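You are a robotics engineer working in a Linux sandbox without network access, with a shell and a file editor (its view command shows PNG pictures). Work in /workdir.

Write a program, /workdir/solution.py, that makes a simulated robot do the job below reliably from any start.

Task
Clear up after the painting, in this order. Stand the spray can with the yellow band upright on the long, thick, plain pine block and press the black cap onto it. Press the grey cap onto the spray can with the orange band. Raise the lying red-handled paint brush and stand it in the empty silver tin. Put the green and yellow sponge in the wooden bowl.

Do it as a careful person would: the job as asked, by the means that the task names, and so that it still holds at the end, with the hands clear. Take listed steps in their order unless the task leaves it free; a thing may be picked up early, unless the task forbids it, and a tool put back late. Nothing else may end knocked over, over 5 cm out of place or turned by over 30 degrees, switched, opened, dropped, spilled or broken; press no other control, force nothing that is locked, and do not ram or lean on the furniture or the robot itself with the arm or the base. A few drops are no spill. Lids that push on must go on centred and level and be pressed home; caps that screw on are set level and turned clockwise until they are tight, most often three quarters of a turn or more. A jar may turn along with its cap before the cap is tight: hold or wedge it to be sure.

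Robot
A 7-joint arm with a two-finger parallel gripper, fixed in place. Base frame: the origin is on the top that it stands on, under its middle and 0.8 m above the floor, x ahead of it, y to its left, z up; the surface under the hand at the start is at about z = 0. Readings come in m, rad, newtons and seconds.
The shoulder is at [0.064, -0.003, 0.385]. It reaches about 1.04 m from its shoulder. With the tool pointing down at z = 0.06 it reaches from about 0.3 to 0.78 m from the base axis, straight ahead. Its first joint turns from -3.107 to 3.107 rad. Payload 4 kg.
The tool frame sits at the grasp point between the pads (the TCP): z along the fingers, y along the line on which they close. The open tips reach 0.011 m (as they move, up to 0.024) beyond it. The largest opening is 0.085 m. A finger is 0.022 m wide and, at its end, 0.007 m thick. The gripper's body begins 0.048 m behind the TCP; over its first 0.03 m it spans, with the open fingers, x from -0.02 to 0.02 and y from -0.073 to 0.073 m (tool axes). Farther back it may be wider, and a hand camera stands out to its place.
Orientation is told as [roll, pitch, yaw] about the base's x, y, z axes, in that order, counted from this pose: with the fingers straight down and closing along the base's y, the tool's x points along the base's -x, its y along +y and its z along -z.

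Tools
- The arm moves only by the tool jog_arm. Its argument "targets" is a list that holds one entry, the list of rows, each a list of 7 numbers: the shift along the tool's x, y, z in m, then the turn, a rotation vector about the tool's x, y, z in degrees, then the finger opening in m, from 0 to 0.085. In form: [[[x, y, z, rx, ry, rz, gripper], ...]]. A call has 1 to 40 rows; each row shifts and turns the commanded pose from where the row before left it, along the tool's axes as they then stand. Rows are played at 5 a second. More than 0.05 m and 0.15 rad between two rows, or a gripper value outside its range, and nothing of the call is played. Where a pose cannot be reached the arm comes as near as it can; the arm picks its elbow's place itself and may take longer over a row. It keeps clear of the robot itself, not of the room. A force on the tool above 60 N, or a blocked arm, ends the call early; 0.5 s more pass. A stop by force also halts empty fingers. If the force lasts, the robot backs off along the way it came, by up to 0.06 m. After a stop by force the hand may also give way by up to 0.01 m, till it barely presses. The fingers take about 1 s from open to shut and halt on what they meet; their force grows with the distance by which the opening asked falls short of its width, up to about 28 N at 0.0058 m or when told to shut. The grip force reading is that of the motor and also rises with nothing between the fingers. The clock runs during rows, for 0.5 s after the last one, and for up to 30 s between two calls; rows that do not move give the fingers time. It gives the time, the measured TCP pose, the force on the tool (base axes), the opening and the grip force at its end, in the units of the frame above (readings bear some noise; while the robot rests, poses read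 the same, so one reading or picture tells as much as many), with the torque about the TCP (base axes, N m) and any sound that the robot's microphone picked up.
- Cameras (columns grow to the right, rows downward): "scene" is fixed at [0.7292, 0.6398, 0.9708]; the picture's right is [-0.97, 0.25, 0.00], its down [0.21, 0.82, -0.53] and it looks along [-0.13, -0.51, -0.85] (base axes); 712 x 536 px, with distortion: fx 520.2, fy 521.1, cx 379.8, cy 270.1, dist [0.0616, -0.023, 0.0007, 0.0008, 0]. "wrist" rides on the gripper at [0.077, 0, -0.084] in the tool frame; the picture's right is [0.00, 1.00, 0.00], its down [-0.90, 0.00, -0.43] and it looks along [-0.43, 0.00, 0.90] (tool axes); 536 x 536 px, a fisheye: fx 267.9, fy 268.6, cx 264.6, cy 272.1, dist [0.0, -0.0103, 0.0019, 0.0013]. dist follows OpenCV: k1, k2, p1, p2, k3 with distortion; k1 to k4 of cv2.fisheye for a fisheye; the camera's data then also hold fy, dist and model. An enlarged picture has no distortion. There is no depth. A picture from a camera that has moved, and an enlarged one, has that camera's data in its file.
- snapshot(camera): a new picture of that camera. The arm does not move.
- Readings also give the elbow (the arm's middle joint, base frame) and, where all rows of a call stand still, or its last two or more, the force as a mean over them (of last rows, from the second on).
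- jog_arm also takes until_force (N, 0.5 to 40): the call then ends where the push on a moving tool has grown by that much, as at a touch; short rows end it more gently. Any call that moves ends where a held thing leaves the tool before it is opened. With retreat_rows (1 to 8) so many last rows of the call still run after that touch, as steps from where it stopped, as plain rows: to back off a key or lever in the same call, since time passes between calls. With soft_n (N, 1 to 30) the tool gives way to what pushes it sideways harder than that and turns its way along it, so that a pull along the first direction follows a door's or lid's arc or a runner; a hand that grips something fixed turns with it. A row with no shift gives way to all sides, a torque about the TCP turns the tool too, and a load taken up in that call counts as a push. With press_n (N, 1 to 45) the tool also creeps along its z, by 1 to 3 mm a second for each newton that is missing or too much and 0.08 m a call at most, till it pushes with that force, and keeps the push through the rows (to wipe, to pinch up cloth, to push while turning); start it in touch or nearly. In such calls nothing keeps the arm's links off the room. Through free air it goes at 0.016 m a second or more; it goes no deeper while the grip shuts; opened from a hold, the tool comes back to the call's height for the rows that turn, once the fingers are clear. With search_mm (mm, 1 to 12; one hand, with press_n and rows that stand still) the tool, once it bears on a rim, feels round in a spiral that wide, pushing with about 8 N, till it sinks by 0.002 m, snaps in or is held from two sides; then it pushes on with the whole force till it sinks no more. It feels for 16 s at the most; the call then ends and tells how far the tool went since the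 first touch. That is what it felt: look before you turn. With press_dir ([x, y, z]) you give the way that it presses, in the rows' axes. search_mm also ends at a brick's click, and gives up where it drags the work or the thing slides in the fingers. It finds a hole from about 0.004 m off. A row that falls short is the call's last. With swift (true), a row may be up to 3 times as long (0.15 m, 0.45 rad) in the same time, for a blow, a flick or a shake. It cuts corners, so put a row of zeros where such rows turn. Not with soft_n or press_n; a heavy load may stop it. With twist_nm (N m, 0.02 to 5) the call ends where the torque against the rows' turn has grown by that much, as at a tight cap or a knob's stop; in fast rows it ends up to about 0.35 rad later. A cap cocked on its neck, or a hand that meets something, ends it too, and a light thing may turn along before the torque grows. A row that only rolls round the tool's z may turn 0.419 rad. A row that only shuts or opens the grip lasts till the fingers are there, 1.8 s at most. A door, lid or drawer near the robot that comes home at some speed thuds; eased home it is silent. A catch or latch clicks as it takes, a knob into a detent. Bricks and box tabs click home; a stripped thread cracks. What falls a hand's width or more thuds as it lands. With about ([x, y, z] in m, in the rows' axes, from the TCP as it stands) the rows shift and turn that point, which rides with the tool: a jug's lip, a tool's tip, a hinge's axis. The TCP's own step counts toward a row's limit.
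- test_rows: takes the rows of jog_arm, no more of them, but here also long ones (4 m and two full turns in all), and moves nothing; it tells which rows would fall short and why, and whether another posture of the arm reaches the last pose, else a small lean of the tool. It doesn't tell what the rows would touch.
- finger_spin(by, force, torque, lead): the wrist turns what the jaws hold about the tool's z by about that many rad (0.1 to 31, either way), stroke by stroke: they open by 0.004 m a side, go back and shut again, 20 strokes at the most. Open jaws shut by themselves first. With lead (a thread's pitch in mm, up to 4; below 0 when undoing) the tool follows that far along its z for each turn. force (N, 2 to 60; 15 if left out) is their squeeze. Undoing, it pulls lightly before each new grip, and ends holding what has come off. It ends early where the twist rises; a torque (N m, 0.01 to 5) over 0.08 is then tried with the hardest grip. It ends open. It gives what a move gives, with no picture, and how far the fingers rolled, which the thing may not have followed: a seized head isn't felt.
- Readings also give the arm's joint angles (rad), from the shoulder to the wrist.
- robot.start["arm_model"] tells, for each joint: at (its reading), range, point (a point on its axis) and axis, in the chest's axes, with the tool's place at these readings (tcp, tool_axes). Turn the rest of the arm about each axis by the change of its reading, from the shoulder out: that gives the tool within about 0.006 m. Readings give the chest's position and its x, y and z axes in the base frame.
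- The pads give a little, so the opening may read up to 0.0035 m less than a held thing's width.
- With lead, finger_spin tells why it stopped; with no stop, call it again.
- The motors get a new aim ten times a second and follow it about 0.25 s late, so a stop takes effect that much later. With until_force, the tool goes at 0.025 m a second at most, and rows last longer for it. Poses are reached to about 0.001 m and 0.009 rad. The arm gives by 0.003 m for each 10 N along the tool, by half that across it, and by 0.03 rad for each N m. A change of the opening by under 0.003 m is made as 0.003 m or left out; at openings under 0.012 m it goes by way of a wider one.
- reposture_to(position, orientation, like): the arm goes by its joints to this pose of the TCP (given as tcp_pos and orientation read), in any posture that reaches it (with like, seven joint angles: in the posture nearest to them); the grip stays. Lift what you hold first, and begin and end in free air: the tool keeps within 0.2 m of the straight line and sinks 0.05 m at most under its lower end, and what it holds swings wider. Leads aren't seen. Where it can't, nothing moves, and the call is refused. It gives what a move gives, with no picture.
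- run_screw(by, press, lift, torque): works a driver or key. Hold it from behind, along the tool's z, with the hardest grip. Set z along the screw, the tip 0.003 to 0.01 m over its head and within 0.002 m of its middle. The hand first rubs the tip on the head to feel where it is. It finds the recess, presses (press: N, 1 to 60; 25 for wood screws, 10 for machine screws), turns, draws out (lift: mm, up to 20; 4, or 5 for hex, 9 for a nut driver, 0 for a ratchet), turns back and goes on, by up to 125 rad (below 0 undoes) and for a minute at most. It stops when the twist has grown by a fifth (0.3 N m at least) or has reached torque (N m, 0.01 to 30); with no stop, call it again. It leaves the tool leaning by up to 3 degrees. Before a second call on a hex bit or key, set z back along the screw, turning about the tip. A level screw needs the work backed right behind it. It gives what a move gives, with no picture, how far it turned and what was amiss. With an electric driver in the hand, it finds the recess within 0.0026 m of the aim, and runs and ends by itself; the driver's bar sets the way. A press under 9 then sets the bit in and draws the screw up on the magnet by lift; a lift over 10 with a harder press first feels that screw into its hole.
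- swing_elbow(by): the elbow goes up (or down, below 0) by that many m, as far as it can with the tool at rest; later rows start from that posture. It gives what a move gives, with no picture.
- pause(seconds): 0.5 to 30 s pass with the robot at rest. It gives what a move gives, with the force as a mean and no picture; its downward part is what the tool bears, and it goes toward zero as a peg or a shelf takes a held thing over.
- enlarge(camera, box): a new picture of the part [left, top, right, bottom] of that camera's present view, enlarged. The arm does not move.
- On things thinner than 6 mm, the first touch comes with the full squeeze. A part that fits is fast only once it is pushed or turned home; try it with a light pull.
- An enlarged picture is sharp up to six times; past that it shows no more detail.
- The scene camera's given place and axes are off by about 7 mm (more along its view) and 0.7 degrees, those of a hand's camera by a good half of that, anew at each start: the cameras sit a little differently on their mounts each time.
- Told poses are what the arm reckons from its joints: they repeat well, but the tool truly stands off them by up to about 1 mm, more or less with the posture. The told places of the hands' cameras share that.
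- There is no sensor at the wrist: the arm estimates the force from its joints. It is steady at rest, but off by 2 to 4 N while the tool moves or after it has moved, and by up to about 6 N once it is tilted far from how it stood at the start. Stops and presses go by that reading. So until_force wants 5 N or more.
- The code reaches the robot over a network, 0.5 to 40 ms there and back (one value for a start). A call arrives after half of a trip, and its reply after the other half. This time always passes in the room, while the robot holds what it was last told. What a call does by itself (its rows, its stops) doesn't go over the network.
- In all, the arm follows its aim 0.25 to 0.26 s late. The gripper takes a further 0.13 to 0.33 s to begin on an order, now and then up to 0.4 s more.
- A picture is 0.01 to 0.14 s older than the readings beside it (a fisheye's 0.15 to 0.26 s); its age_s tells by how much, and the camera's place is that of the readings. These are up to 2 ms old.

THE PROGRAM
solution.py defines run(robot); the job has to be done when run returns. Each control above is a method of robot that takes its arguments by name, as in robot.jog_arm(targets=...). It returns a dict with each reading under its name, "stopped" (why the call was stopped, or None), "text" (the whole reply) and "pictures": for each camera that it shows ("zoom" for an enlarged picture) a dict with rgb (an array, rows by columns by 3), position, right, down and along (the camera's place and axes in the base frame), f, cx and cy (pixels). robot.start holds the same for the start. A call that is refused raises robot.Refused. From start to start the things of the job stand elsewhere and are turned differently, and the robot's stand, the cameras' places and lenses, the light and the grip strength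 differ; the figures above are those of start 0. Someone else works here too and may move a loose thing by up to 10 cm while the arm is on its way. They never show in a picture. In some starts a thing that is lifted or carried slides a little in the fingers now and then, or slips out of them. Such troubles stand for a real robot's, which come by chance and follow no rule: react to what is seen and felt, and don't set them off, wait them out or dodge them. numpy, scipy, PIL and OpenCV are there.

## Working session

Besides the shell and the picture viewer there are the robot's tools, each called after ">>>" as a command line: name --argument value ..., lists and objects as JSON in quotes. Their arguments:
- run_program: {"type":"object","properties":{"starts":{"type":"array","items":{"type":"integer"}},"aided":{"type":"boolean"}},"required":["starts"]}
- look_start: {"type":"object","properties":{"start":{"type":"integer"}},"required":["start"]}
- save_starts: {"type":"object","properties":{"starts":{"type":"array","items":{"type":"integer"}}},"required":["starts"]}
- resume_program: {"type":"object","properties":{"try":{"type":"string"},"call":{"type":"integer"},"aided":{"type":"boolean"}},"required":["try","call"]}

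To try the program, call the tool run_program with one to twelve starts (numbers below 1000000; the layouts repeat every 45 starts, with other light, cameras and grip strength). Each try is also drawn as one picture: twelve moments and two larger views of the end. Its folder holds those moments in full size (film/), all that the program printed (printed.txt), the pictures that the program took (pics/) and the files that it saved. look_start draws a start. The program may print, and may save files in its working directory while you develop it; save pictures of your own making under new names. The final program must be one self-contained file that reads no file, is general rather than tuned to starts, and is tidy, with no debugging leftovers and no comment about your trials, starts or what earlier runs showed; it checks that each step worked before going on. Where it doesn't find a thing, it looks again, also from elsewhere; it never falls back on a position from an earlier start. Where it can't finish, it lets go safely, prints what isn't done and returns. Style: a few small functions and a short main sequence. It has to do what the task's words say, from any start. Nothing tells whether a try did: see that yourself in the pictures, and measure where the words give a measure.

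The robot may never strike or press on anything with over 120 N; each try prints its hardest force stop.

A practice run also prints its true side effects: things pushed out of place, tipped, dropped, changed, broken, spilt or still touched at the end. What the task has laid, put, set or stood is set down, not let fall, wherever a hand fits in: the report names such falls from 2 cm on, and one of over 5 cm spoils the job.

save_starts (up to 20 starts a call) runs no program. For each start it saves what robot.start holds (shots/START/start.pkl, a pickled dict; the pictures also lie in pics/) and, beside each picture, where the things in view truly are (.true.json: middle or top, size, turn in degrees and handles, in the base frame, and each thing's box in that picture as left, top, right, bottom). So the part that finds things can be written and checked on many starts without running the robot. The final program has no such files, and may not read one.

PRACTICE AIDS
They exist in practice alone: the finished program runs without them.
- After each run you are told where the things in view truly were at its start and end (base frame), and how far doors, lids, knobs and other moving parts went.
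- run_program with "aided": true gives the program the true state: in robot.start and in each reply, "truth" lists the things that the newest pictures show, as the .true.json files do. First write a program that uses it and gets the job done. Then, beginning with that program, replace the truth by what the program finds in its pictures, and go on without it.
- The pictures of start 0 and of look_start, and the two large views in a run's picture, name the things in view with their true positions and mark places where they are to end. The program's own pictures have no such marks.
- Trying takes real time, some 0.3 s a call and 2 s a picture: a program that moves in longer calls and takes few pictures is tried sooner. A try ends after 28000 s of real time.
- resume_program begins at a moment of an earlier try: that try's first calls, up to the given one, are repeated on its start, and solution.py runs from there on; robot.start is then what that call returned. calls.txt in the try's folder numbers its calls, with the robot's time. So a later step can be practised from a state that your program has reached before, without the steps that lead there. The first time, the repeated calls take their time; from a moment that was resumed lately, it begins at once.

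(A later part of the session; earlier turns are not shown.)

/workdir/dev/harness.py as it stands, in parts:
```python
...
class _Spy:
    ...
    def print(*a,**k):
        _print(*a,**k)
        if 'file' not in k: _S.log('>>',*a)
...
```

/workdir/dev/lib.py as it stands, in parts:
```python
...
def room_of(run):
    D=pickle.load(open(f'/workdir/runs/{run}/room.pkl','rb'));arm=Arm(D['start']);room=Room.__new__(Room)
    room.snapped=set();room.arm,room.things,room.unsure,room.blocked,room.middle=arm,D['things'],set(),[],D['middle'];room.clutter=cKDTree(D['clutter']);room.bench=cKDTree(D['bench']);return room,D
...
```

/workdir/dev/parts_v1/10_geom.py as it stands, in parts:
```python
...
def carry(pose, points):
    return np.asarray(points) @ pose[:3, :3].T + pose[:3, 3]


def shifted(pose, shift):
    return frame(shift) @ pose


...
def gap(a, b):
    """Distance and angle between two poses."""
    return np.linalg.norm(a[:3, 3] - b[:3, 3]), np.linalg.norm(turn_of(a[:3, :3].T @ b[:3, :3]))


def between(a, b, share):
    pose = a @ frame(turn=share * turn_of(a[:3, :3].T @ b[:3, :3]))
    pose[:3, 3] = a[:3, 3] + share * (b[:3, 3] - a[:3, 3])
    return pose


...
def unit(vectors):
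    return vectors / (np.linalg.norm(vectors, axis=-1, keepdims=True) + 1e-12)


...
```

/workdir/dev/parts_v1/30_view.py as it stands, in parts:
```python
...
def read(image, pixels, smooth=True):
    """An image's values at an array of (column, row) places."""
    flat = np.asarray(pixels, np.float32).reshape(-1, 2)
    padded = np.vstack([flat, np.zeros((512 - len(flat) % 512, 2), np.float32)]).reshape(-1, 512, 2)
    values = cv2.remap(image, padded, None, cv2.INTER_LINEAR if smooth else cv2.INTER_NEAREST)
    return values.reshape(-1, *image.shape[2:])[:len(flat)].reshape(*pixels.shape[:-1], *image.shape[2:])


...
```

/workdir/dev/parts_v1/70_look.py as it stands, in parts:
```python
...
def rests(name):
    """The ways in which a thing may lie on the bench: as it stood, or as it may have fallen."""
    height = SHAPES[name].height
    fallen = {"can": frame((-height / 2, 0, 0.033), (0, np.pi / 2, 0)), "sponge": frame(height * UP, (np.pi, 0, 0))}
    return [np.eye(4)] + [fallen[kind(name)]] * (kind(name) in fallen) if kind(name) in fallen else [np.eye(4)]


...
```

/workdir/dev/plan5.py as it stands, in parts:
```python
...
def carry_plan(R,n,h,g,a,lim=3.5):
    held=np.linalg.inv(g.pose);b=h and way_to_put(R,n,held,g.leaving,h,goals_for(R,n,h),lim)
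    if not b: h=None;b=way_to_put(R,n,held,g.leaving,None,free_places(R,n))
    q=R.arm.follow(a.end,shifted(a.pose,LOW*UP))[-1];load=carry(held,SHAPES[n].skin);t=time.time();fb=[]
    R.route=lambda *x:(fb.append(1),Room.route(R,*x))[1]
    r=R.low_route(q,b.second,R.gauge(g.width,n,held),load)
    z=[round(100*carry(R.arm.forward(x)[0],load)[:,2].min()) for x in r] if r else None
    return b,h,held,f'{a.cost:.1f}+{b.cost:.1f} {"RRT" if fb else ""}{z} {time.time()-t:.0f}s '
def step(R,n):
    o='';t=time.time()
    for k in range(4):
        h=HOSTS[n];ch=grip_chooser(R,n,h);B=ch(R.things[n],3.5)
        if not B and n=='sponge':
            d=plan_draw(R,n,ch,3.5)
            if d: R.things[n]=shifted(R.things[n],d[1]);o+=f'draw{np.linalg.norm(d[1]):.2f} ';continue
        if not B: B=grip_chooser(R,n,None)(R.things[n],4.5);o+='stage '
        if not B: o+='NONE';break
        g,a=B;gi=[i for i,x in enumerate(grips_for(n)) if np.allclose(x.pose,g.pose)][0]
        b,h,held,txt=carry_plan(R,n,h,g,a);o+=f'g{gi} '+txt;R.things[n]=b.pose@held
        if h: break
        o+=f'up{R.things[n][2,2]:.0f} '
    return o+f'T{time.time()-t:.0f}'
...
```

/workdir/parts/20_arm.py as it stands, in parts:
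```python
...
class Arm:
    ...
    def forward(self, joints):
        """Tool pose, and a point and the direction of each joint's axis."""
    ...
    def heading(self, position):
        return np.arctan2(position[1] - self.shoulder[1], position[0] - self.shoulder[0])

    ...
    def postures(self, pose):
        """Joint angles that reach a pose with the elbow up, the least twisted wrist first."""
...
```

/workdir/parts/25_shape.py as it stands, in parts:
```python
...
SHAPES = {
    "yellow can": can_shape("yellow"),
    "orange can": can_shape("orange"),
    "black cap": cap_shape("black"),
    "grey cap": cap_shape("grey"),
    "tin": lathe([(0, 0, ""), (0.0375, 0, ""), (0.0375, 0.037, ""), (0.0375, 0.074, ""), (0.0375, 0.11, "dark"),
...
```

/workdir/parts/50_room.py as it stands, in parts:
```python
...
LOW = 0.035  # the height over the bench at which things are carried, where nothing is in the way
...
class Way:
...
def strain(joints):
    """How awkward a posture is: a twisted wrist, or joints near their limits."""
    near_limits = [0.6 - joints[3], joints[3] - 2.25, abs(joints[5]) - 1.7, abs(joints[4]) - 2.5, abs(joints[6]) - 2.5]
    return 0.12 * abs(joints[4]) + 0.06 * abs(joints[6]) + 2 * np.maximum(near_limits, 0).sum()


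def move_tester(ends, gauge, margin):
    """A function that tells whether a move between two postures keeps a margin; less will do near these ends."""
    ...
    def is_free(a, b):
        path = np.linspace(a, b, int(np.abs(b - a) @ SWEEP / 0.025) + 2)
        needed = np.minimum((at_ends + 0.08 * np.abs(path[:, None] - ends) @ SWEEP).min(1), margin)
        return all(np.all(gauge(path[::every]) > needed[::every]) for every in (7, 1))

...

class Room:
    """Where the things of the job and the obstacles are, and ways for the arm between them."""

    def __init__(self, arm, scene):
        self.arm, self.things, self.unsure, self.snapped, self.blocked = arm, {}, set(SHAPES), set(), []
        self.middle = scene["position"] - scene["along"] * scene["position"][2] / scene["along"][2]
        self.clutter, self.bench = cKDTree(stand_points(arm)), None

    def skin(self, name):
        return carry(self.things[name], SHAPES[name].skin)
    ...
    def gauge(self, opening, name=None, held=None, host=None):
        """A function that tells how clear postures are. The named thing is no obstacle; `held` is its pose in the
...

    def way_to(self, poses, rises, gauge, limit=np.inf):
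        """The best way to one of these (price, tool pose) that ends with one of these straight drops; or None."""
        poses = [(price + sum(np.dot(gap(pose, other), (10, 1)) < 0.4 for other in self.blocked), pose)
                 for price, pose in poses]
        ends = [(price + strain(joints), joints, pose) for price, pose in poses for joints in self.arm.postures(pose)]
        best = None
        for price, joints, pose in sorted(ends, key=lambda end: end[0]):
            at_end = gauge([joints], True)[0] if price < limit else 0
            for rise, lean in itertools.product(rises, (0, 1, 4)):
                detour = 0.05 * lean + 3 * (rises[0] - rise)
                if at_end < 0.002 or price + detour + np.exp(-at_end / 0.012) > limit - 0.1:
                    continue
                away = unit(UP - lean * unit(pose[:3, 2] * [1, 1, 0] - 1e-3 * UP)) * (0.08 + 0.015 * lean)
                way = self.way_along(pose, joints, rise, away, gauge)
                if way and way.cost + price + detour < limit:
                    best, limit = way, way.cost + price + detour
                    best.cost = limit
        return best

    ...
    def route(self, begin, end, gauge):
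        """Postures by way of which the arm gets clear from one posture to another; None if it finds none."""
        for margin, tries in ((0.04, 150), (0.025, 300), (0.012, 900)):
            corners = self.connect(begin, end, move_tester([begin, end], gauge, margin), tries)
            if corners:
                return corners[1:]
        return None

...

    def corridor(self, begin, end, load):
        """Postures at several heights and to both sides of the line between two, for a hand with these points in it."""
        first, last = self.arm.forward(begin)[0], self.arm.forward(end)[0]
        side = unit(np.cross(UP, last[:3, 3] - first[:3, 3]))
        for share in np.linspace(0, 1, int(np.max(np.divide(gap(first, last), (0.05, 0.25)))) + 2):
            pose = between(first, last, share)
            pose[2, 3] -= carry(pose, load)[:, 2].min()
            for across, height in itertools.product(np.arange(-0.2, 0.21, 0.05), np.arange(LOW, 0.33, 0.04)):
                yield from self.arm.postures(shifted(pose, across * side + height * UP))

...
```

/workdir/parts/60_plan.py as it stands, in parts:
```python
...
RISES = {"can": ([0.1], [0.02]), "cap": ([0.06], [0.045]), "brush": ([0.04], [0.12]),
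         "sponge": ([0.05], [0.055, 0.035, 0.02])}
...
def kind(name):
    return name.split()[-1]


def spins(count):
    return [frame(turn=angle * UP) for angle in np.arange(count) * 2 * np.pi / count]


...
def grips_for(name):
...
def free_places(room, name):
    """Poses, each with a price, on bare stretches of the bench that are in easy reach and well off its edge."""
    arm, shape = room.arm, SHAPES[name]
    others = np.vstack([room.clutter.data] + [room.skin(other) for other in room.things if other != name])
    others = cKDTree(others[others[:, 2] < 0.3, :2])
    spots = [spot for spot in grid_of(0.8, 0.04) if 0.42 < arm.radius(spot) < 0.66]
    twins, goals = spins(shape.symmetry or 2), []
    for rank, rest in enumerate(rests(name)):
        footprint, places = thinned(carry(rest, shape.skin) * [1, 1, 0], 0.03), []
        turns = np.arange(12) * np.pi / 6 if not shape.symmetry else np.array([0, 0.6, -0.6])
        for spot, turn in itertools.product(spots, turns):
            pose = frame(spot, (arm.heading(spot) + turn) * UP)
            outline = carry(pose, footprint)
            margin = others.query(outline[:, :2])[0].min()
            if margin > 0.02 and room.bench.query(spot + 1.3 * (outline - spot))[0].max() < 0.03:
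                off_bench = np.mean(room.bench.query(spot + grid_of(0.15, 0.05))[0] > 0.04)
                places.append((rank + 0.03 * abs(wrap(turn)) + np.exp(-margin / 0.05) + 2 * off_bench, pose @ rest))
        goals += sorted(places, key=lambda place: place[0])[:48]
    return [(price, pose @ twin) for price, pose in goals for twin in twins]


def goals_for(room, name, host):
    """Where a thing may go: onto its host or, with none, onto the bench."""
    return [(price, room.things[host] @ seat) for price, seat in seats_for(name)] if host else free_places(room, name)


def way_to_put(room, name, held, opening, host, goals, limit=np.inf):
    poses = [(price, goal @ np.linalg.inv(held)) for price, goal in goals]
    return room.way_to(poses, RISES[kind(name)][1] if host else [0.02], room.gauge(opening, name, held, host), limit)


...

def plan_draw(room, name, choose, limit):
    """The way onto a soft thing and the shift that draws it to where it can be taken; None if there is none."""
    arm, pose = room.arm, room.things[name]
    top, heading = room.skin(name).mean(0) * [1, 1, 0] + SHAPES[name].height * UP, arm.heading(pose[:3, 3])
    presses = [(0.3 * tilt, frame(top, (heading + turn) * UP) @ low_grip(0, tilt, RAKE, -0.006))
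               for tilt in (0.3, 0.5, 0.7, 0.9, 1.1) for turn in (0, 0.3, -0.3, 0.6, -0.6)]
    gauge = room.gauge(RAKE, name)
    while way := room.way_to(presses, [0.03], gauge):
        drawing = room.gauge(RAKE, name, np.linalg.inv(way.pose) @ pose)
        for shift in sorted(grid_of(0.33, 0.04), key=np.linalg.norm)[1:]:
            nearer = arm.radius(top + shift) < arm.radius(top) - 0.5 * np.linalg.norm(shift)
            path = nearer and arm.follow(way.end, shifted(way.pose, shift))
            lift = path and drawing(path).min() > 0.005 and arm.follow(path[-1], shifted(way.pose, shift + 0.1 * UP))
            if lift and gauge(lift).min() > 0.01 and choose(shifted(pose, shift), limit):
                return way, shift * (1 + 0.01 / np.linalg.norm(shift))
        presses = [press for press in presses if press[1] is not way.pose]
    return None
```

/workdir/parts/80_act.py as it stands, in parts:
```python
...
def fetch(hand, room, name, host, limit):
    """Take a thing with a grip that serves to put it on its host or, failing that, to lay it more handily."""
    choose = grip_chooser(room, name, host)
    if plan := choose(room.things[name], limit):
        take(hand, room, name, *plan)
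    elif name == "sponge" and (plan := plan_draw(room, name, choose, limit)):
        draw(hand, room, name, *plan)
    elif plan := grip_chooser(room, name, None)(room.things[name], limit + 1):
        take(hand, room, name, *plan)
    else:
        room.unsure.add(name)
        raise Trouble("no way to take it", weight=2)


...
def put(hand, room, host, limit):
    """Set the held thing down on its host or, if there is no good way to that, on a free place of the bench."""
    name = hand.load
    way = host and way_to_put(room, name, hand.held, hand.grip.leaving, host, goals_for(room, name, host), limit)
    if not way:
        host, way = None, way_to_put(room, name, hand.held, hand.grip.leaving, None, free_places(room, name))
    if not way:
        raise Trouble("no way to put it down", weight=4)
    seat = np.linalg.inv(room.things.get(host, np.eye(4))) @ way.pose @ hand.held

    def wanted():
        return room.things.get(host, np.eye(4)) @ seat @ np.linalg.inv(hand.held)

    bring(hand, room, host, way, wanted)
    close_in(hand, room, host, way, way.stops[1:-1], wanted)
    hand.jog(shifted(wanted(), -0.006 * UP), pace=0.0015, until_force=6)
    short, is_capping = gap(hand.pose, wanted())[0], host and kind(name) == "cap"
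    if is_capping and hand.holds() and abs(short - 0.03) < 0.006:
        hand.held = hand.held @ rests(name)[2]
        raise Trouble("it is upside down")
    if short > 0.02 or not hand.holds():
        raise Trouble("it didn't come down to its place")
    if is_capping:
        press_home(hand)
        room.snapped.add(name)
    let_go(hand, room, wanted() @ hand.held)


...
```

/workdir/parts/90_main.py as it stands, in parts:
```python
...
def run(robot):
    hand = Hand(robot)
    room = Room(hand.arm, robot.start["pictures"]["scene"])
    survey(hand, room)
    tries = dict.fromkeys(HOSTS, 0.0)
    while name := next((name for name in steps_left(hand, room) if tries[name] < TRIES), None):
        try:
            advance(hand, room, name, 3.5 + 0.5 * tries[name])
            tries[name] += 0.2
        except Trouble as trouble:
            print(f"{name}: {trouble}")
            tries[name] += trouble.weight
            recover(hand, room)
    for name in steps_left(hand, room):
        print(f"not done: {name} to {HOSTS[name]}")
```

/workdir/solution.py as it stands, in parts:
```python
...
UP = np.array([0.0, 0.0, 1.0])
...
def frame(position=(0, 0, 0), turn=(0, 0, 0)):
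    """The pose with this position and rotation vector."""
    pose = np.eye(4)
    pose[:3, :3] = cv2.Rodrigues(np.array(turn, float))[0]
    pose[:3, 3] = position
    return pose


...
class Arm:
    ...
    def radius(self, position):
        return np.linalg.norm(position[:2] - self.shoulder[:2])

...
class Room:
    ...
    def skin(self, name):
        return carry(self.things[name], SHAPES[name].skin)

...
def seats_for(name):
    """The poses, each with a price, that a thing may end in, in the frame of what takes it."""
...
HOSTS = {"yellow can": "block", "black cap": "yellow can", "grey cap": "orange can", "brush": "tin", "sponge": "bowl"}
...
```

```bash
cd /workdir; wc -l parts/* solution.py | tail -14; python -m pyflakes solution.py; grep -n "def best_nearby" -A14 parts/70_look.py; cat > dev/plan6.py <<'E'
from plan5 import *
def one(a):
    run,n,k,seed=a;R,D=room_of(run);rng=np.random.default_rng(seed)
    for m in HOSTS:
        if m==n: break
        R.things[m]=R.things[HOSTS[m]]@seats_for(m)[0][1]
    a,b=R.things[n][:3,3],R.things[HOSTS[n]][:3,3];P=np.vstack([R.clutter.data]+[R.skin(o) for o in R.things if o!=n]);T=cKDTree(P[P[:,2]<.1])
    while True:
        c=(a+rng.uniform()*(b-a)+rng.normal(0,.06,3))*[1,1,0];p=frame(c,rng.uniform(0,6.28)*UP)@rests(n)[k];R.things[n]=p
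        if T.query(R.skin(n))[0].min()>0.008 and R.bench.query(c)[0]<.04: break
    return f'{run[4:]} {n} rest{k} r={R.arm.radius(c):.2f}: '+step(R,n)
if __name__=='__main__':
    runs=['018_start0','019_start47','019_start61','019_start77','019_start87','019_start101']
    J=[(r,n,k,i*7+j) for j,(n,k) in enumerate(eval(sys.argv[1])) for i,r in enumerate(runs)]
    for o in Pool(2).imap(one,J): print(o,flush=True)
E
cd dev; time python plan6.py "[('yellow can',1),('black cap',1),('black cap',2),('grey cap',2),('sponge',1),('sponge',2)]" | cut -c1-210
```

```text
    32 parts/00_head.py
    67 parts/10_geom.py
   105 parts/20_arm.py
    87 parts/25_shape.py
   186 parts/30_view.py
   120 parts/35_find.py
    80 parts/40_hand.py
   197 parts/50_room.py
   145 parts/60_plan.py
   172 parts/70_look.py
   166 parts/80_act.py
    55 parts/90_main.py
  1412 solution.py
  2824 total
108:def best_nearby(room, name, views):
109-    """The likeliest pose of a thing near its last one, with its score: on its host, as it was left, or fallen."""
110-    shape, last, host = SHAPES[name], room.things[name], HOSTS.get(name)
111-    pose, score = last, 0
112-    if host in room.things and np.linalg.norm((last - room.things[host])[:2, 3]) < 0.15:
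113-        pose, score = best_on_host(room, name, host, views)
114-    if score > SURE:
115-        return pose, score
116-    stayed, there = slide(shape, last, views)
117-    return likeliest([(pose, score), (stayed, there + 0.03), best_on_bench(room, name, views, last[:3, 3], 0.2)])
118-
119-
120-def find_again(hand, room, name):
121-    """Look for a thing where it was last, from several sides, and then all over the bench."""
122-    views, pose, score = [], None, 0
start0 yellow can rest1 r=0.65: g0 0.5+0.3 [4, 8, 7, 7, 10] 3s T3
start47 yellow can rest1 r=0.50: g0 0.3+0.4 RRT[10, 18, 10] 1s T2
start61 yellow can rest1 r=0.70: g0 0.3+0.4 RRT[24, 10] 2s T2
start77 yellow can rest1 r=0.73: g0 0.3+0.3 RRT[12, 25, 10] 2s T3
start87 yellow can rest1 r=0.70: g0 0.4+0.2 [4, 12, 8, 10] 1s T1
start101 yellow can rest1 r=0.68: g2 0.6+0.5 RRT[31, 38, 10] 3s T3
start0 black cap rest1 r=0.46: g7 1.7+0.5 [4, 12, 20, 24, 28] 1s T2
start47 black cap rest1 r=0.16: g7 1.6+0.4 [4, 4, 12, 20, 28] 1s T2
start61 black cap rest1 r=0.42: g7 1.6+0.5 [4, 4, 8, 16, 24, 28] 1s T1
start77 black cap rest1 r=0.32: g5 1.6+0.4 RRT[12, 31, 28] 2s T3
start87 black cap rest1 r=0.34: g4 1.5+0.4 [3, 11, 19, 24, 28] 1s T1
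start101 black cap rest1 r=0.30: stage g9 1.6+1.5 [3, 7] 1s up0 g7 1.4+0.4 RRT[8, 32, 28] 1s T6
start0 black cap rest2 r=0.31: stage g11 1.6+1.8 [3, 11, 19, 20, 15, 7, 7] 1s up0 g7 2.5+0.5 RRT[20, 50, 28] 2s T7
start47 black cap rest2 r=0.30: stage g11 1.6+1.7 [8, 16, 20, 20, 16, 8, 7] 1s up0 g6 1.4+0.6 RRT[12, 28] 1s T7
start61 black cap rest2 r=0.36: stage g9 1.7+1.7 RRT[6, 30, 34, 7] 5s up0 stage g10 1.6+1.5 [3, 7, 7] 2s up0 g6 1.6+0.6 [4, 8, 4, 4, 4, 11, 19, 28] 2s T17
start77 black cap rest2 r=0.39: stage g9 1.7+1.7 RRT[3, 32, 44, 11, 7] 3s up0 stage g10 1.6+1.5 [3, 4, 7] 2s up0 g6 1.6+0.5 [3, 7, 7, 4, 8, 15, 23, 28] 2s T14
start87 black cap rest2 r=0.42: stage g11 1.6+1.4 [3, 3, 3, 4, 7] 1s up0 g6 2.1+0.4 [3, 3, 8, 20, 28] 1s T5
start101 black cap rest2 r=0.24: stage g11 1.6+1.6 [4, 4, 8, 4, 7] 1s up0 g6 2.7+0.6 RRT[10, 37, 28] 1s T6
start0 grey cap rest2 r=0.20: stage g11 1.5+1.8 RRT[13, 17, 7] 2s up0 stage g8 1.9+1.8 [8, 7, 7] 1s up0 g6 1.6+0.6 RRT[16, 41, 24] 1s T11
start47 grey cap rest2 r=0.38: stage g11 2.1+1.7 [8, 7, 8, 7] 1s up0 g6 1.4+0.5 RRT[20, 24] 1s T5
start61 grey cap rest2 r=0.29: stage g11 1.5+1.6 RRT[17, 29, 14, 7] 2s up0 stage g10 1.5+1.4 [7] 1s up0 g6 1.6+0.5 RRT[25, 24] 1s T11
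start77 grey cap rest2 r=0.46: stage g11 1.5+1.6 [3, 3, 4, 7] 1s up0 stage g10 1.6+1.4 [7] 1s up0 g6 1.6+0.5 RRT[83, 24] 2s T11
start87 grey cap rest2 r=0.44: stage g11 1.7+1.4 [3, 3, 7, 4, 7] 1s up0 g6 2.1+0.5 RRT[10, 53, 24] 1s T6
start101 grey cap rest2 r=0.46: stage g11 1.5+1.6 RRT[28, 9, 7] 1s up0 g6 2.7+0.5 RRT[24, 24] 1s T5
start0 sponge rest1 r=0.38: g15 0.6+1.2 [4, 7, 10] 1s T6
start47 sponge rest1 r=0.79: draw0.05 g13 0.4+1.9 [4, 4, 4, 12, 20, 19, 15, 11, 8] 1s T9
start61 sponge rest1 r=0.62: g13 0.3+1.4 [4, 8, 4, 4, 8, 8] 1s T8
start77 sponge rest1 r=0.79: g13 0.9+1.7 [3, 3, 3, 3, 3, 8] 2s T8
start87 sponge rest1 r=0.85: g11 0.8+0.7 [4, 4, 12, 16, 16, 15, 12] 1s T5
start101 sponge rest1 r=0.62: g13 0.3+1.0 [3, 3, 7, 9] 1s T10
start0 sponge rest2 r=0.43: draw0.07 g25 0.5+2.1 [7, 10] 1s T16
start47 sponge rest2 r=0.71: draw0.09 g23 0.4+2.8 [4, 8, 16, 20, 19, 11, 9] 1s T9
start61 sponge rest2 r=0.71: g23 0.6+2.5 [4, 4, 4, 8, 8] 1s T11
start77 sponge rest2 r=0.58: stage g20 1.0+2.5 [3, 4, 7] 1s up0 stage g24 0.2+2.4 [7] 0s up0 stage g24 0.2+2.4 [7] 0s up0 stage g24 0.2+2.4 [7] 0s up0 T171
start87 sponge rest2 r=0.77: g23 0.6+1.5 [3, 3, 3, 3, 3, 3, 7, 12] 2s T10
start101 sponge rest2 r=0.48: g23 0.3+1.9 [7, 9] 1s T12
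python3.13: No module named pyflakes

real	4m35.474s
user	6m46.256s
sys	0m1.159s
```

```bash
cd /workdir; cat > dev/sub.py <<'E'
def sub(p,*pairs):
    s=open('/workdir/'+p).read()
    for a,b in pairs:
        assert a in s,(p,a); s=s.replace(a,b)
    open('/workdir/'+p,'w').write(s)
E
python - <<'E'
import sys;sys.path.insert(0,'dev')
from sub import sub
sub('parts/50_room.py',
('''    def way_to(self, poses, rises, gauge, limit=np.inf):
        """The best way to one of these (price, tool pose) that ends with one of these straight drops; or None."""
''','''    def way_to(self, poses, rises, gauge, limit=np.inf, near=None):
        """The best way to one of these (price, tool pose) that ends with one of these straight drops, or None;
        postures like `near` are preferred."""
'''),
('''        ends = [(price + strain(joints), joints, pose) for price, pose in poses for joints in self.arm.postures(pose)]
''','''        ends = [(price + strain(joints) + (0 if near is None else 0.2 * np.abs(joints - near)[4:].sum()), joints, pose)
                for price, pose in poses for joints in self.arm.postures(pose)]
'''))
s=open('parts/50_room.py').read()
s=s[:s.index('    def corridor')]+'''    def corridor(self, line, load):
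        """Postures at several heights and to both sides of a line of poses, for a hand with these points in it."""
        side = unit(np.cross(UP, line[-1][:3, 3] - line[0][:3, 3]))
        for pose in line:
            grounded = shifted(pose, -carry(pose, load)[:, 2].min() * UP)
            for across, height in itertools.product(np.arange(-0.2, 0.21, 0.05), np.arange(LOW, 0.33, 0.04)):
                yield from self.arm.postures(shifted(grounded, across * side + height * UP))

    def low_route(self, begin, end, gauge, load):
        """Like `route`, but in short steps that keep a load low and over bare bench, where a fall does least harm."""
        first, last = self.arm.forward(begin)[0], self.arm.forward(end)[0]
        count = int(max(gap(first, last)[0] / 0.05, np.abs(end - begin).max() / 0.3)) + 2
        for line in ([between(first, last, share) for share in np.linspace(0, 1, count)],
                     [self.arm.forward(joints)[0] for joints in np.linspace(begin, end, count)]):
            nodes = np.array([begin, end, *self.corridor(line, load)])
            path = cheapest_path(nodes, self.carrying_costs(nodes, gauge, load), move_tester(nodes[:2], gauge, 0.015))
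            if path:
                return path
        return self.route(begin, end, gauge)

    def carrying_costs(self, nodes, gauge, load):
        """What it costs to carry a load from each posture to each other one; the first two need not be clear."""
        clear, tools = gauge(nodes), np.array([self.arm.forward(joints)[0] for joints in nodes])
        loads = np.array([carry(tool, load) for tool in tools])
        not_bare = (self.bench.query(loads[:, ::40] * [1, 1, 0])[0] > 0.015).mean(1)
        toll = 1 + 20 * loads[..., 2].min(1).clip(0) * (1 + not_bare) + 4 * np.exp(-clear / 0.025)
        toll[2:][clear[2:] < 0.018] = np.inf
        steps = distance_matrix(tools[:, :3, 3], tools[:, :3, 3]) + 0.04 * distance_matrix(nodes, nodes, p=1)
        return np.where(steps < 0.17, (steps + 0.01) * (toll + toll[:, None]), np.inf)


'''
s=s.replace('''class Room:
''','''def cheapest_path(nodes, costs, is_free):
    """The nodes that follow the first on the cheapest chain of free moves to the second; None if there is none."""
    for _ in range(40):
        onward, path = dijkstra(costs, indices=1, return_predecessors=True)[1], [0]
        while onward[path[-1]] >= 0:
            path.append(onward[path[-1]])
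        closed = [(a, b) for a, b in zip(path, path[1:]) if not is_free(nodes[a], nodes[b])]
        if not closed:
            return list(nodes[path[1:]]) or None
        for a, b in closed:
            costs[a, b] = costs[b, a] = np.inf
    return None


class Room:
''')
open('parts/50_room.py','w').write(s)
s=open('parts/60_plan.py').read()
a=s.index('def way_to_put');b=s.index('def plan_draw')
s=s[:a]+'''def way_to_put(room, name, held, grip, host, goals, joints, limit=np.inf):
    """The best way to one of the goals for a thing that is held so, with the arm now in this posture."""
    poses = [(price, goal @ np.linalg.inv(held)) for price, goal in goals]
    rises = RISES[kind(name)][1] if host else [0.02]
    return room.way_to(poses, rises, room.gauge(grip.leaving, name, held, host), limit, joints)


def grip_chooser(room, name, host):
    """A function that finds, for a pose of a thing, the grip and the way to take it that serve best to put it."""
    grips, goals = grips_for(name), goals_for(room, name, host)

    def put_after(grip, joints, limit):
        return way_to_put(room, name, np.linalg.inv(grip.pose), grip, host, goals, joints, limit)

    @functools.cache
    def easiest_put(index):
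        return put_after(grips[index], None, np.inf)

    def choose(pose, limit):
        best = None
        for index, grip in enumerate(grips):
            poses = [(grip.price, pose @ spin @ grip.pose) for spin in spins(SHAPES[name].symmetry or 24)]
            way = room.way_to(poses, RISES[kind(name)][0], room.gauge(grip.taking, name), limit - 0.3)
            if way and easiest_put(index) and way.cost + easiest_put(index).cost < limit:
                if onward := put_after(grip, way.end, limit - way.cost):
                    best, limit = (grip, way), way.cost + onward.cost
        return best

    return choose


'''+s[b:]
open('parts/60_plan.py','w').write(s)
sub('parts/60_plan.py',("np.exp(-margin / 0.05) + 2 * off_bench","1.5 * np.exp(-margin / 0.07) + 2 * off_bench"),
('''    top, heading = room.skin(name).mean(0) * [1, 1, 0] + SHAPES[name].height * UP, arm.heading(pose[:3, 3])
''','''    top, heading = room.skin(name).mean(0) * [1, 1, 2], arm.heading(pose[:3, 3])
'''))
sub('parts/80_act.py',
('''    name = hand.load
    way = host and way_to_put(room, name, hand.held, hand.grip.leaving, host, goals_for(room, name, host), limit)
    if not way:
        host, way = None, way_to_put(room, name, hand.held, hand.grip.leaving, None, free_places(room, name))
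''','''    name, holding = hand.load, (hand.load, hand.held, hand.grip)
    way = host and way_to_put(room, *holding, host, goals_for(room, name, host), hand.joints, limit)
    if not way:
        host, way = None, way_to_put(room, *holding, None, free_places(room, name), hand.joints)
'''),("(room.things[name], limit + 1)","(room.things[name], limit + 1.5)"))
sub('parts/90_main.py',("3.5 + 0.5 * tries[name]","4 + 0.5 * tries[name]"))
sub('dev/plan5.py',("lim=3.5","lim=4"),("way_to_put(R,n,held,g.leaving,h,goals_for(R,n,h),lim)","way_to_put(R,n,held,g,h,goals_for(R,n,h),a.end,lim)"),
("way_to_put(R,n,held,g.leaving,None,free_places(R,n))","way_to_put(R,n,held,g,None,free_places(R,n),a.end)"),("ch(R.things[n],3.5)","ch(R.things[n],4)"),("ch,3.5","ch,4"),("4.5)","5.5)"))
E
cd dev; time python plan6.py "[('yellow can',1),('black cap',1),('black cap',2),('grey cap',2),('brush',0)]" | cut -c1-210; python plan5.py 018_start0 019_start47 019_start61 019_start77 019_start87 019_start101 | grep "brush\|sponge"
```

```text
start0 yellow can rest1 r=0.65: g0 0.5+1.0 [4, 7, 7, 10] 1s T1
start47 yellow can rest1 r=0.50: g0 0.3+1.3 [3, 3, 3, 7, 10] 2s T3
start61 yellow can rest1 r=0.70: g1 0.4+1.0 [4, 4, 8, 10] 1s T2
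start77 yellow can rest1 r=0.73: g1 0.5+0.8 [3, 3, 3, 7, 10] 2s T3
start87 yellow can rest1 r=0.70: g0 0.4+0.8 [4, 4, 4, 10] 1s T2
start101 yellow can rest1 r=0.68: g2 0.6+1.6 [4, 4, 3, 3, 3, 3, 7, 12, 19, 20, 12, 10] 3s T4
start0 black cap rest1 r=0.46: g7 1.7+1.0 [8, 12, 20, 24, 28] 1s T1
start47 black cap rest1 r=0.16: g7 1.6+1.2 [8, 15, 19, 23, 28] 1s T2
start61 black cap rest1 r=0.42: g7 1.6+1.1 [4, 4, 16, 24, 28] 1s T2
start77 black cap rest1 r=0.32: g6 1.6+1.0 [3, 4, 8, 15, 23, 28] 1s T2
start87 black cap rest1 r=0.34: g4 1.5+0.8 [3, 3, 15, 23, 28] 1s T1
start101 black cap rest1 r=0.30: stage g9 1.6+2.0 [3, 7] 0s up0 g7 1.5+1.0 [8, 7, 11, 15, 23, 28] 1s T5
start0 black cap rest2 r=0.31: stage g9 1.7+2.6 [4, 4, 7] 1s up0 g4 1.5+0.8 [3, 11, 19, 28] 1s T5
start47 black cap rest2 r=0.30: stage g11 1.6+2.4 [4, 4, 4, 4, 4, 7] 1s up0 stage g10 1.5+2.0 [7] 0s up0 g6 1.5+1.6 [4, 4, 3, 3, 4, 8, 16, 23, 28] 2s T11
start61 black cap rest2 r=0.36: stage g11 1.7+3.0 [8, 15, 7, 3, 5] 3s up0 g5 1.9+1.2 [3, 3, 3, 7, 15, 23, 28] 1s T9
start77 black cap rest2 r=0.39: stage g11 1.7+2.6 [8, 16, 16, 7] 1s up0 stage g10 1.4+1.9 [7] 0s up0 stage g10 1.4+1.9 [7] 0s up0 stage g10 1.4+1.9 [7] 0s up0 T14
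start87 black cap rest2 r=0.42: stage g11 1.6+2.1 [3, 3, 4, 4, 7] 1s up-0 g6 1.4+0.9 [3, 7, 11, 19, 28] 1s T5
start101 black cap rest2 r=0.24: stage g11 1.6+2.1 [4, 4, 8, 4, 7] 1s up0 stage g10 1.5+1.8 [7] 0s up0 stage g10 1.4+1.7 [7] 0s up0 stage g10 1.4+1.7 [7] 0s up0 T15
start0 grey cap rest2 r=0.20: stage g11 1.5+2.6 RRT[11, 26, 7] 3s up0 stage g8 1.9+2.1 [7] 0s up0 stage g8 1.9+2.1 [7] 0s up0 stage g8 1.9+2.1 [7] 0s up0 T19
start47 grey cap rest2 r=0.38: stage g11 2.1+2.6 RRT[33, 7] 2s up0 g5 1.6+1.0 [4, 4, 4, 4, 8, 16, 24] 1s T7
start61 grey cap rest2 r=0.29: stage g11 1.5+2.5 [4, 4, 3, 3, 7] 2s up0 stage g8 1.5+1.8 [7] 0s up0 stage g8 1.5+1.8 [7] 0s up0 stage g8 1.5+1.8 [7] 0s up0 T17
start77 grey cap rest2 r=0.46: stage g11 1.5+2.5 [3, 4, 7] 1s up0 stage g8 1.5+1.8 [7] 0s up0 stage g8 1.5+1.8 [7] 0s up0 stage g8 1.5+1.8 [7] 0s up0 T17
start87 grey cap rest2 r=0.44: stage g9 1.7+2.1 [4, 4, 4, 7] 1s up0 g4 1.5+0.8 [3, 3, 11, 19, 27, 27, 24] 1s T6
start101 grey cap rest2 r=0.46: stage g11 1.5+2.5 [4, 4, 4, 4, 4, 4, 4, 7] 2s up0 g6 2.7+1.1 [12, 20, 24] 1s T6
start0 brush rest0 r=0.97: stage NONET0
start47 brush rest0 r=0.94: stage NONET0
start61 brush rest0 r=0.66: g3 0.4+1.2 [7, 7, 11, 16] 3s T4
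start77 brush rest0 r=0.74: g4 0.5+1.5 [4, 8, 8, 8, 14] 2s T4
start87 brush rest0 r=0.81: stage g14 1.0+1.1 [12, 24, 28, 28, 24, 19, 15, 7, 7] 1s up1 g2 0.2+1.3 [3, 7, 11, 15, 11, 7, 15, 17] 2s T5
start101 brush rest0 r=0.58: g1 1.0+1.4 [4, 4, 4, 8, 16] 2s T3
   brush: g3 0.4+1.1 [8, 8, 12, 8, 3, 3, 14] 2s T3
   sponge: g1 0.5+1.2 [3, 3, 3, 3, 7, 11] 2s T5
   brush: g1 0.4+1.2 [4, 4, 4, 4, 8, 8, 17] 3s T6
   sponge: draw0.05 g3 0.4+2.2 [3, 7, 7, 7, 8] 1s T11
   brush: g2 0.3+1.3 [3, 3, 3, 11, 17] 1s T2
   sponge: draw0.21 g1 0.4+1.9 [4, 8, 16, 20, 16, 12, 9] 1s T21
   brush: stage g10 0.7+1.5 [4, 8, 8, 4, 7] 2s up1 g3 0.6+1.3 [7, 12, 12, 8, 4, 4, 3, 14] 4s T10
   sponge: draw0.14 g3 1.3+2.4 [3, 3, 3, 3, 3, 3, 8] 2s T19
   brush: stage g11 0.6+2.0 [8, 8, 16, 12, 8, 7] 2s up1 g3 0.4+1.4 [3, 3, 3, 4, 4, 8, 3, 3, 3, 7, 14] 5s T12
   sponge: draw0.21 g2 0.9+1.2 [4, 4, 4, 4, 4, 4, 7, 11] 1s T24
   brush: g2 0.4+1.1 [3, 3, 11, 17] 1s T4
   sponge: draw0.05 g7 1.0+1.8 [8, 16, 24, 24, 20, 8, 3, 3, 7, 10] 2s T13
real	1m30.799s
user	2m57.409s
sys	0m0.618s
```

```bash
cd /workdir && ls -la . parts dev && wc -l parts/* && cat dev/build.sh
```

```text
.:
total 108
drwxr-xr-x  9 agent agent  4096 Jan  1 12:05 .
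drwxr-xr-x 22 root  root   4096 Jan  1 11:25 ..
drwxr-xr-x  3 agent agent  4096 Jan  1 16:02 dev
drwxr-xr-x  2 agent agent  4096 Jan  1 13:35 parts
drwxr-xr-x  2 agent agent  4096 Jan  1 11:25 pics
drwxr-xr-x 40 agent agent  4096 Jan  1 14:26 runs
drwxr-xr-x 62 agent agent  4096 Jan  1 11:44 shots
-rw-r--r--  1 agent agent 70586 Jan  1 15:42 solution.py
drwxr-xr-x  3 agent agent  4096 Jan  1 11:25 start0
drwxr-xr-x  2 agent agent  4096 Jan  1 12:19 view

dev:
total 164
drwxr-xr-x 3 agent agent 4096 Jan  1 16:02 .
drwxr-xr-x 9 agent agent 4096 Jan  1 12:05 ..
-rw-r--r-- 1 agent agent  786 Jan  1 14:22 band.py
-rw-r--r-- 1 agent agent 2971 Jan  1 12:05 base0.py
-rwxr-xr-x 1 agent agent  235 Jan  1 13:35 build.sh
-rw-r--r-- 1 agent agent  937 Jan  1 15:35 c77.py
-rw-r--r-- 1 agent agent 2584 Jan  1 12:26 cal0.py
-rw-r--r-- 1 agent agent 1120 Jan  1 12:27 cal1.py
-rw-r--r-- 1 agent agent 1189 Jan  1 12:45 col0.py
-rw-r--r-- 1 agent agent 1625 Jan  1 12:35 collect.py
-rw-r--r-- 1 agent agent  951 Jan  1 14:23 det0.py
-rw-r--r-- 1 agent agent  701 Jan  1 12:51 det1.py
-rw-r--r-- 1 agent agent 2017 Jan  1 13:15 drag.py
-rw-r--r-- 1 agent agent 1673 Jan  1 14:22 fitcan.py
-rw-r--r-- 1 agent agent 4733 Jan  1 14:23 harness.py
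-rw-r--r-- 1 agent agent 1000 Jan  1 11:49 k0.py
-rw-r--r-- 1 agent agent 1554 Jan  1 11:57 k1.py
-rw-r--r-- 1 agent agent  865 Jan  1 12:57 lay.py
-rw-r--r-- 1 agent agent 1331 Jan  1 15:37 ld0.py
-rw-r--r-- 1 agent agent 6301 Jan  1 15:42 lib.py
-rw-r--r-- 1 agent agent  694 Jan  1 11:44 mont.py
-rw-r--r-- 1 agent agent  637 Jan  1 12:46 ov0.py
-rw-r--r-- 1 agent agent  351 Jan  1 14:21 ov1.py
drwxr-xr-x 2 agent agent 4096 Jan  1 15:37 parts_v1
-rw-r--r-- 1 agent agent  475 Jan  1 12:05 pics.py
-rw-r--r-- 1 agent agent 1817 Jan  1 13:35 plan0.py
-rw-r--r-- 1 agent agent  843 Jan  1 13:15 plan1.py
-rw-r--r-- 1 agent agent  907 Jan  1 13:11 plan2.py
-rw-r--r-- 1 agent agent  780 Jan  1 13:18 plan3.py
-rw-r--r-- 1 agent agent  605 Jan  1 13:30 plan4.py
-rw-r--r-- 1 agent agent 1552 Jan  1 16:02 plan5.py
-rw-r--r-- 1 agent agent  901 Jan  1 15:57 plan6.py
-rw-r--r-- 1 agent agent  659 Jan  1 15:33 r55.py
-rw-r--r-- 1 agent agent  550 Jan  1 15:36 s47.py
-rw-r--r-- 1 agent agent 3478 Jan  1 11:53 st0.py
-rw-r--r-- 1 agent agent  157 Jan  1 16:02 sub.py
-rw-r--r-- 1 agent agent  827 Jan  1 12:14 t1.py
-rw-r--r-- 1 agent agent 1151 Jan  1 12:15 t2.py
-rw-r--r-- 1 agent agent  437 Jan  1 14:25 t3.py

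parts:
total 96
drwxr-xr-x 2 agent agent  4096 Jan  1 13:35 .
drwxr-xr-x 9 agent agent  4096 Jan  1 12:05 ..
-rw-r--r-- 1 agent agent  1104 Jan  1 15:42 00_head.py
-rw-r--r-- 1 agent agent  2094 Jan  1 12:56 10_geom.py
-rw-r--r-- 1 agent agent  5719 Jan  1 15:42 20_arm.py
-rw-r--r-- 1 agent agent  5109 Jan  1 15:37 25_shape.py
-rw-r--r-- 1 agent agent  9896 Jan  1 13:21 30_view.py
-rw-r--r-- 1 agent agent  6968 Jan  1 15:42 35_find.py
-rw-r--r-- 1 agent agent  3519 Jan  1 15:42 40_hand.py
-rw-r--r-- 1 agent agent 11861 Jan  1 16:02 50_room.py
-rw-r--r-- 1 agent agent  7755 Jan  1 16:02 60_plan.py
-rw-r--r-- 1 agent agent  8128 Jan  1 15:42 70_look.py
-rw-r--r-- 1 agent agent  6979 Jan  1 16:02 80_act.py
-rw-r--r-- 1 agent agent  2412 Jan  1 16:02 90_main.py
   32 parts/00_head.py
   67 parts/10_geom.py
  105 parts/20_arm.py
   87 parts/25_shape.py
  186 parts/30_view.py
  120 parts/35_find.py
   80 parts/40_hand.py
  209 parts/50_room.py
  150 parts/60_plan.py
  172 parts/70_look.py
  166 parts/80_act.py
   55 parts/90_main.py
 1429 total
#!/bin/sh
cd /workdir; if [ "$1" = final ]; then cat parts/[0-9]*.py > solution.py; else cat parts/[0-9]*.py dev/harness.py > solution.py; fi
python -c "import solution" && python -m pyflakes solution.py 2>/dev/null; wc -l solution.py
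```

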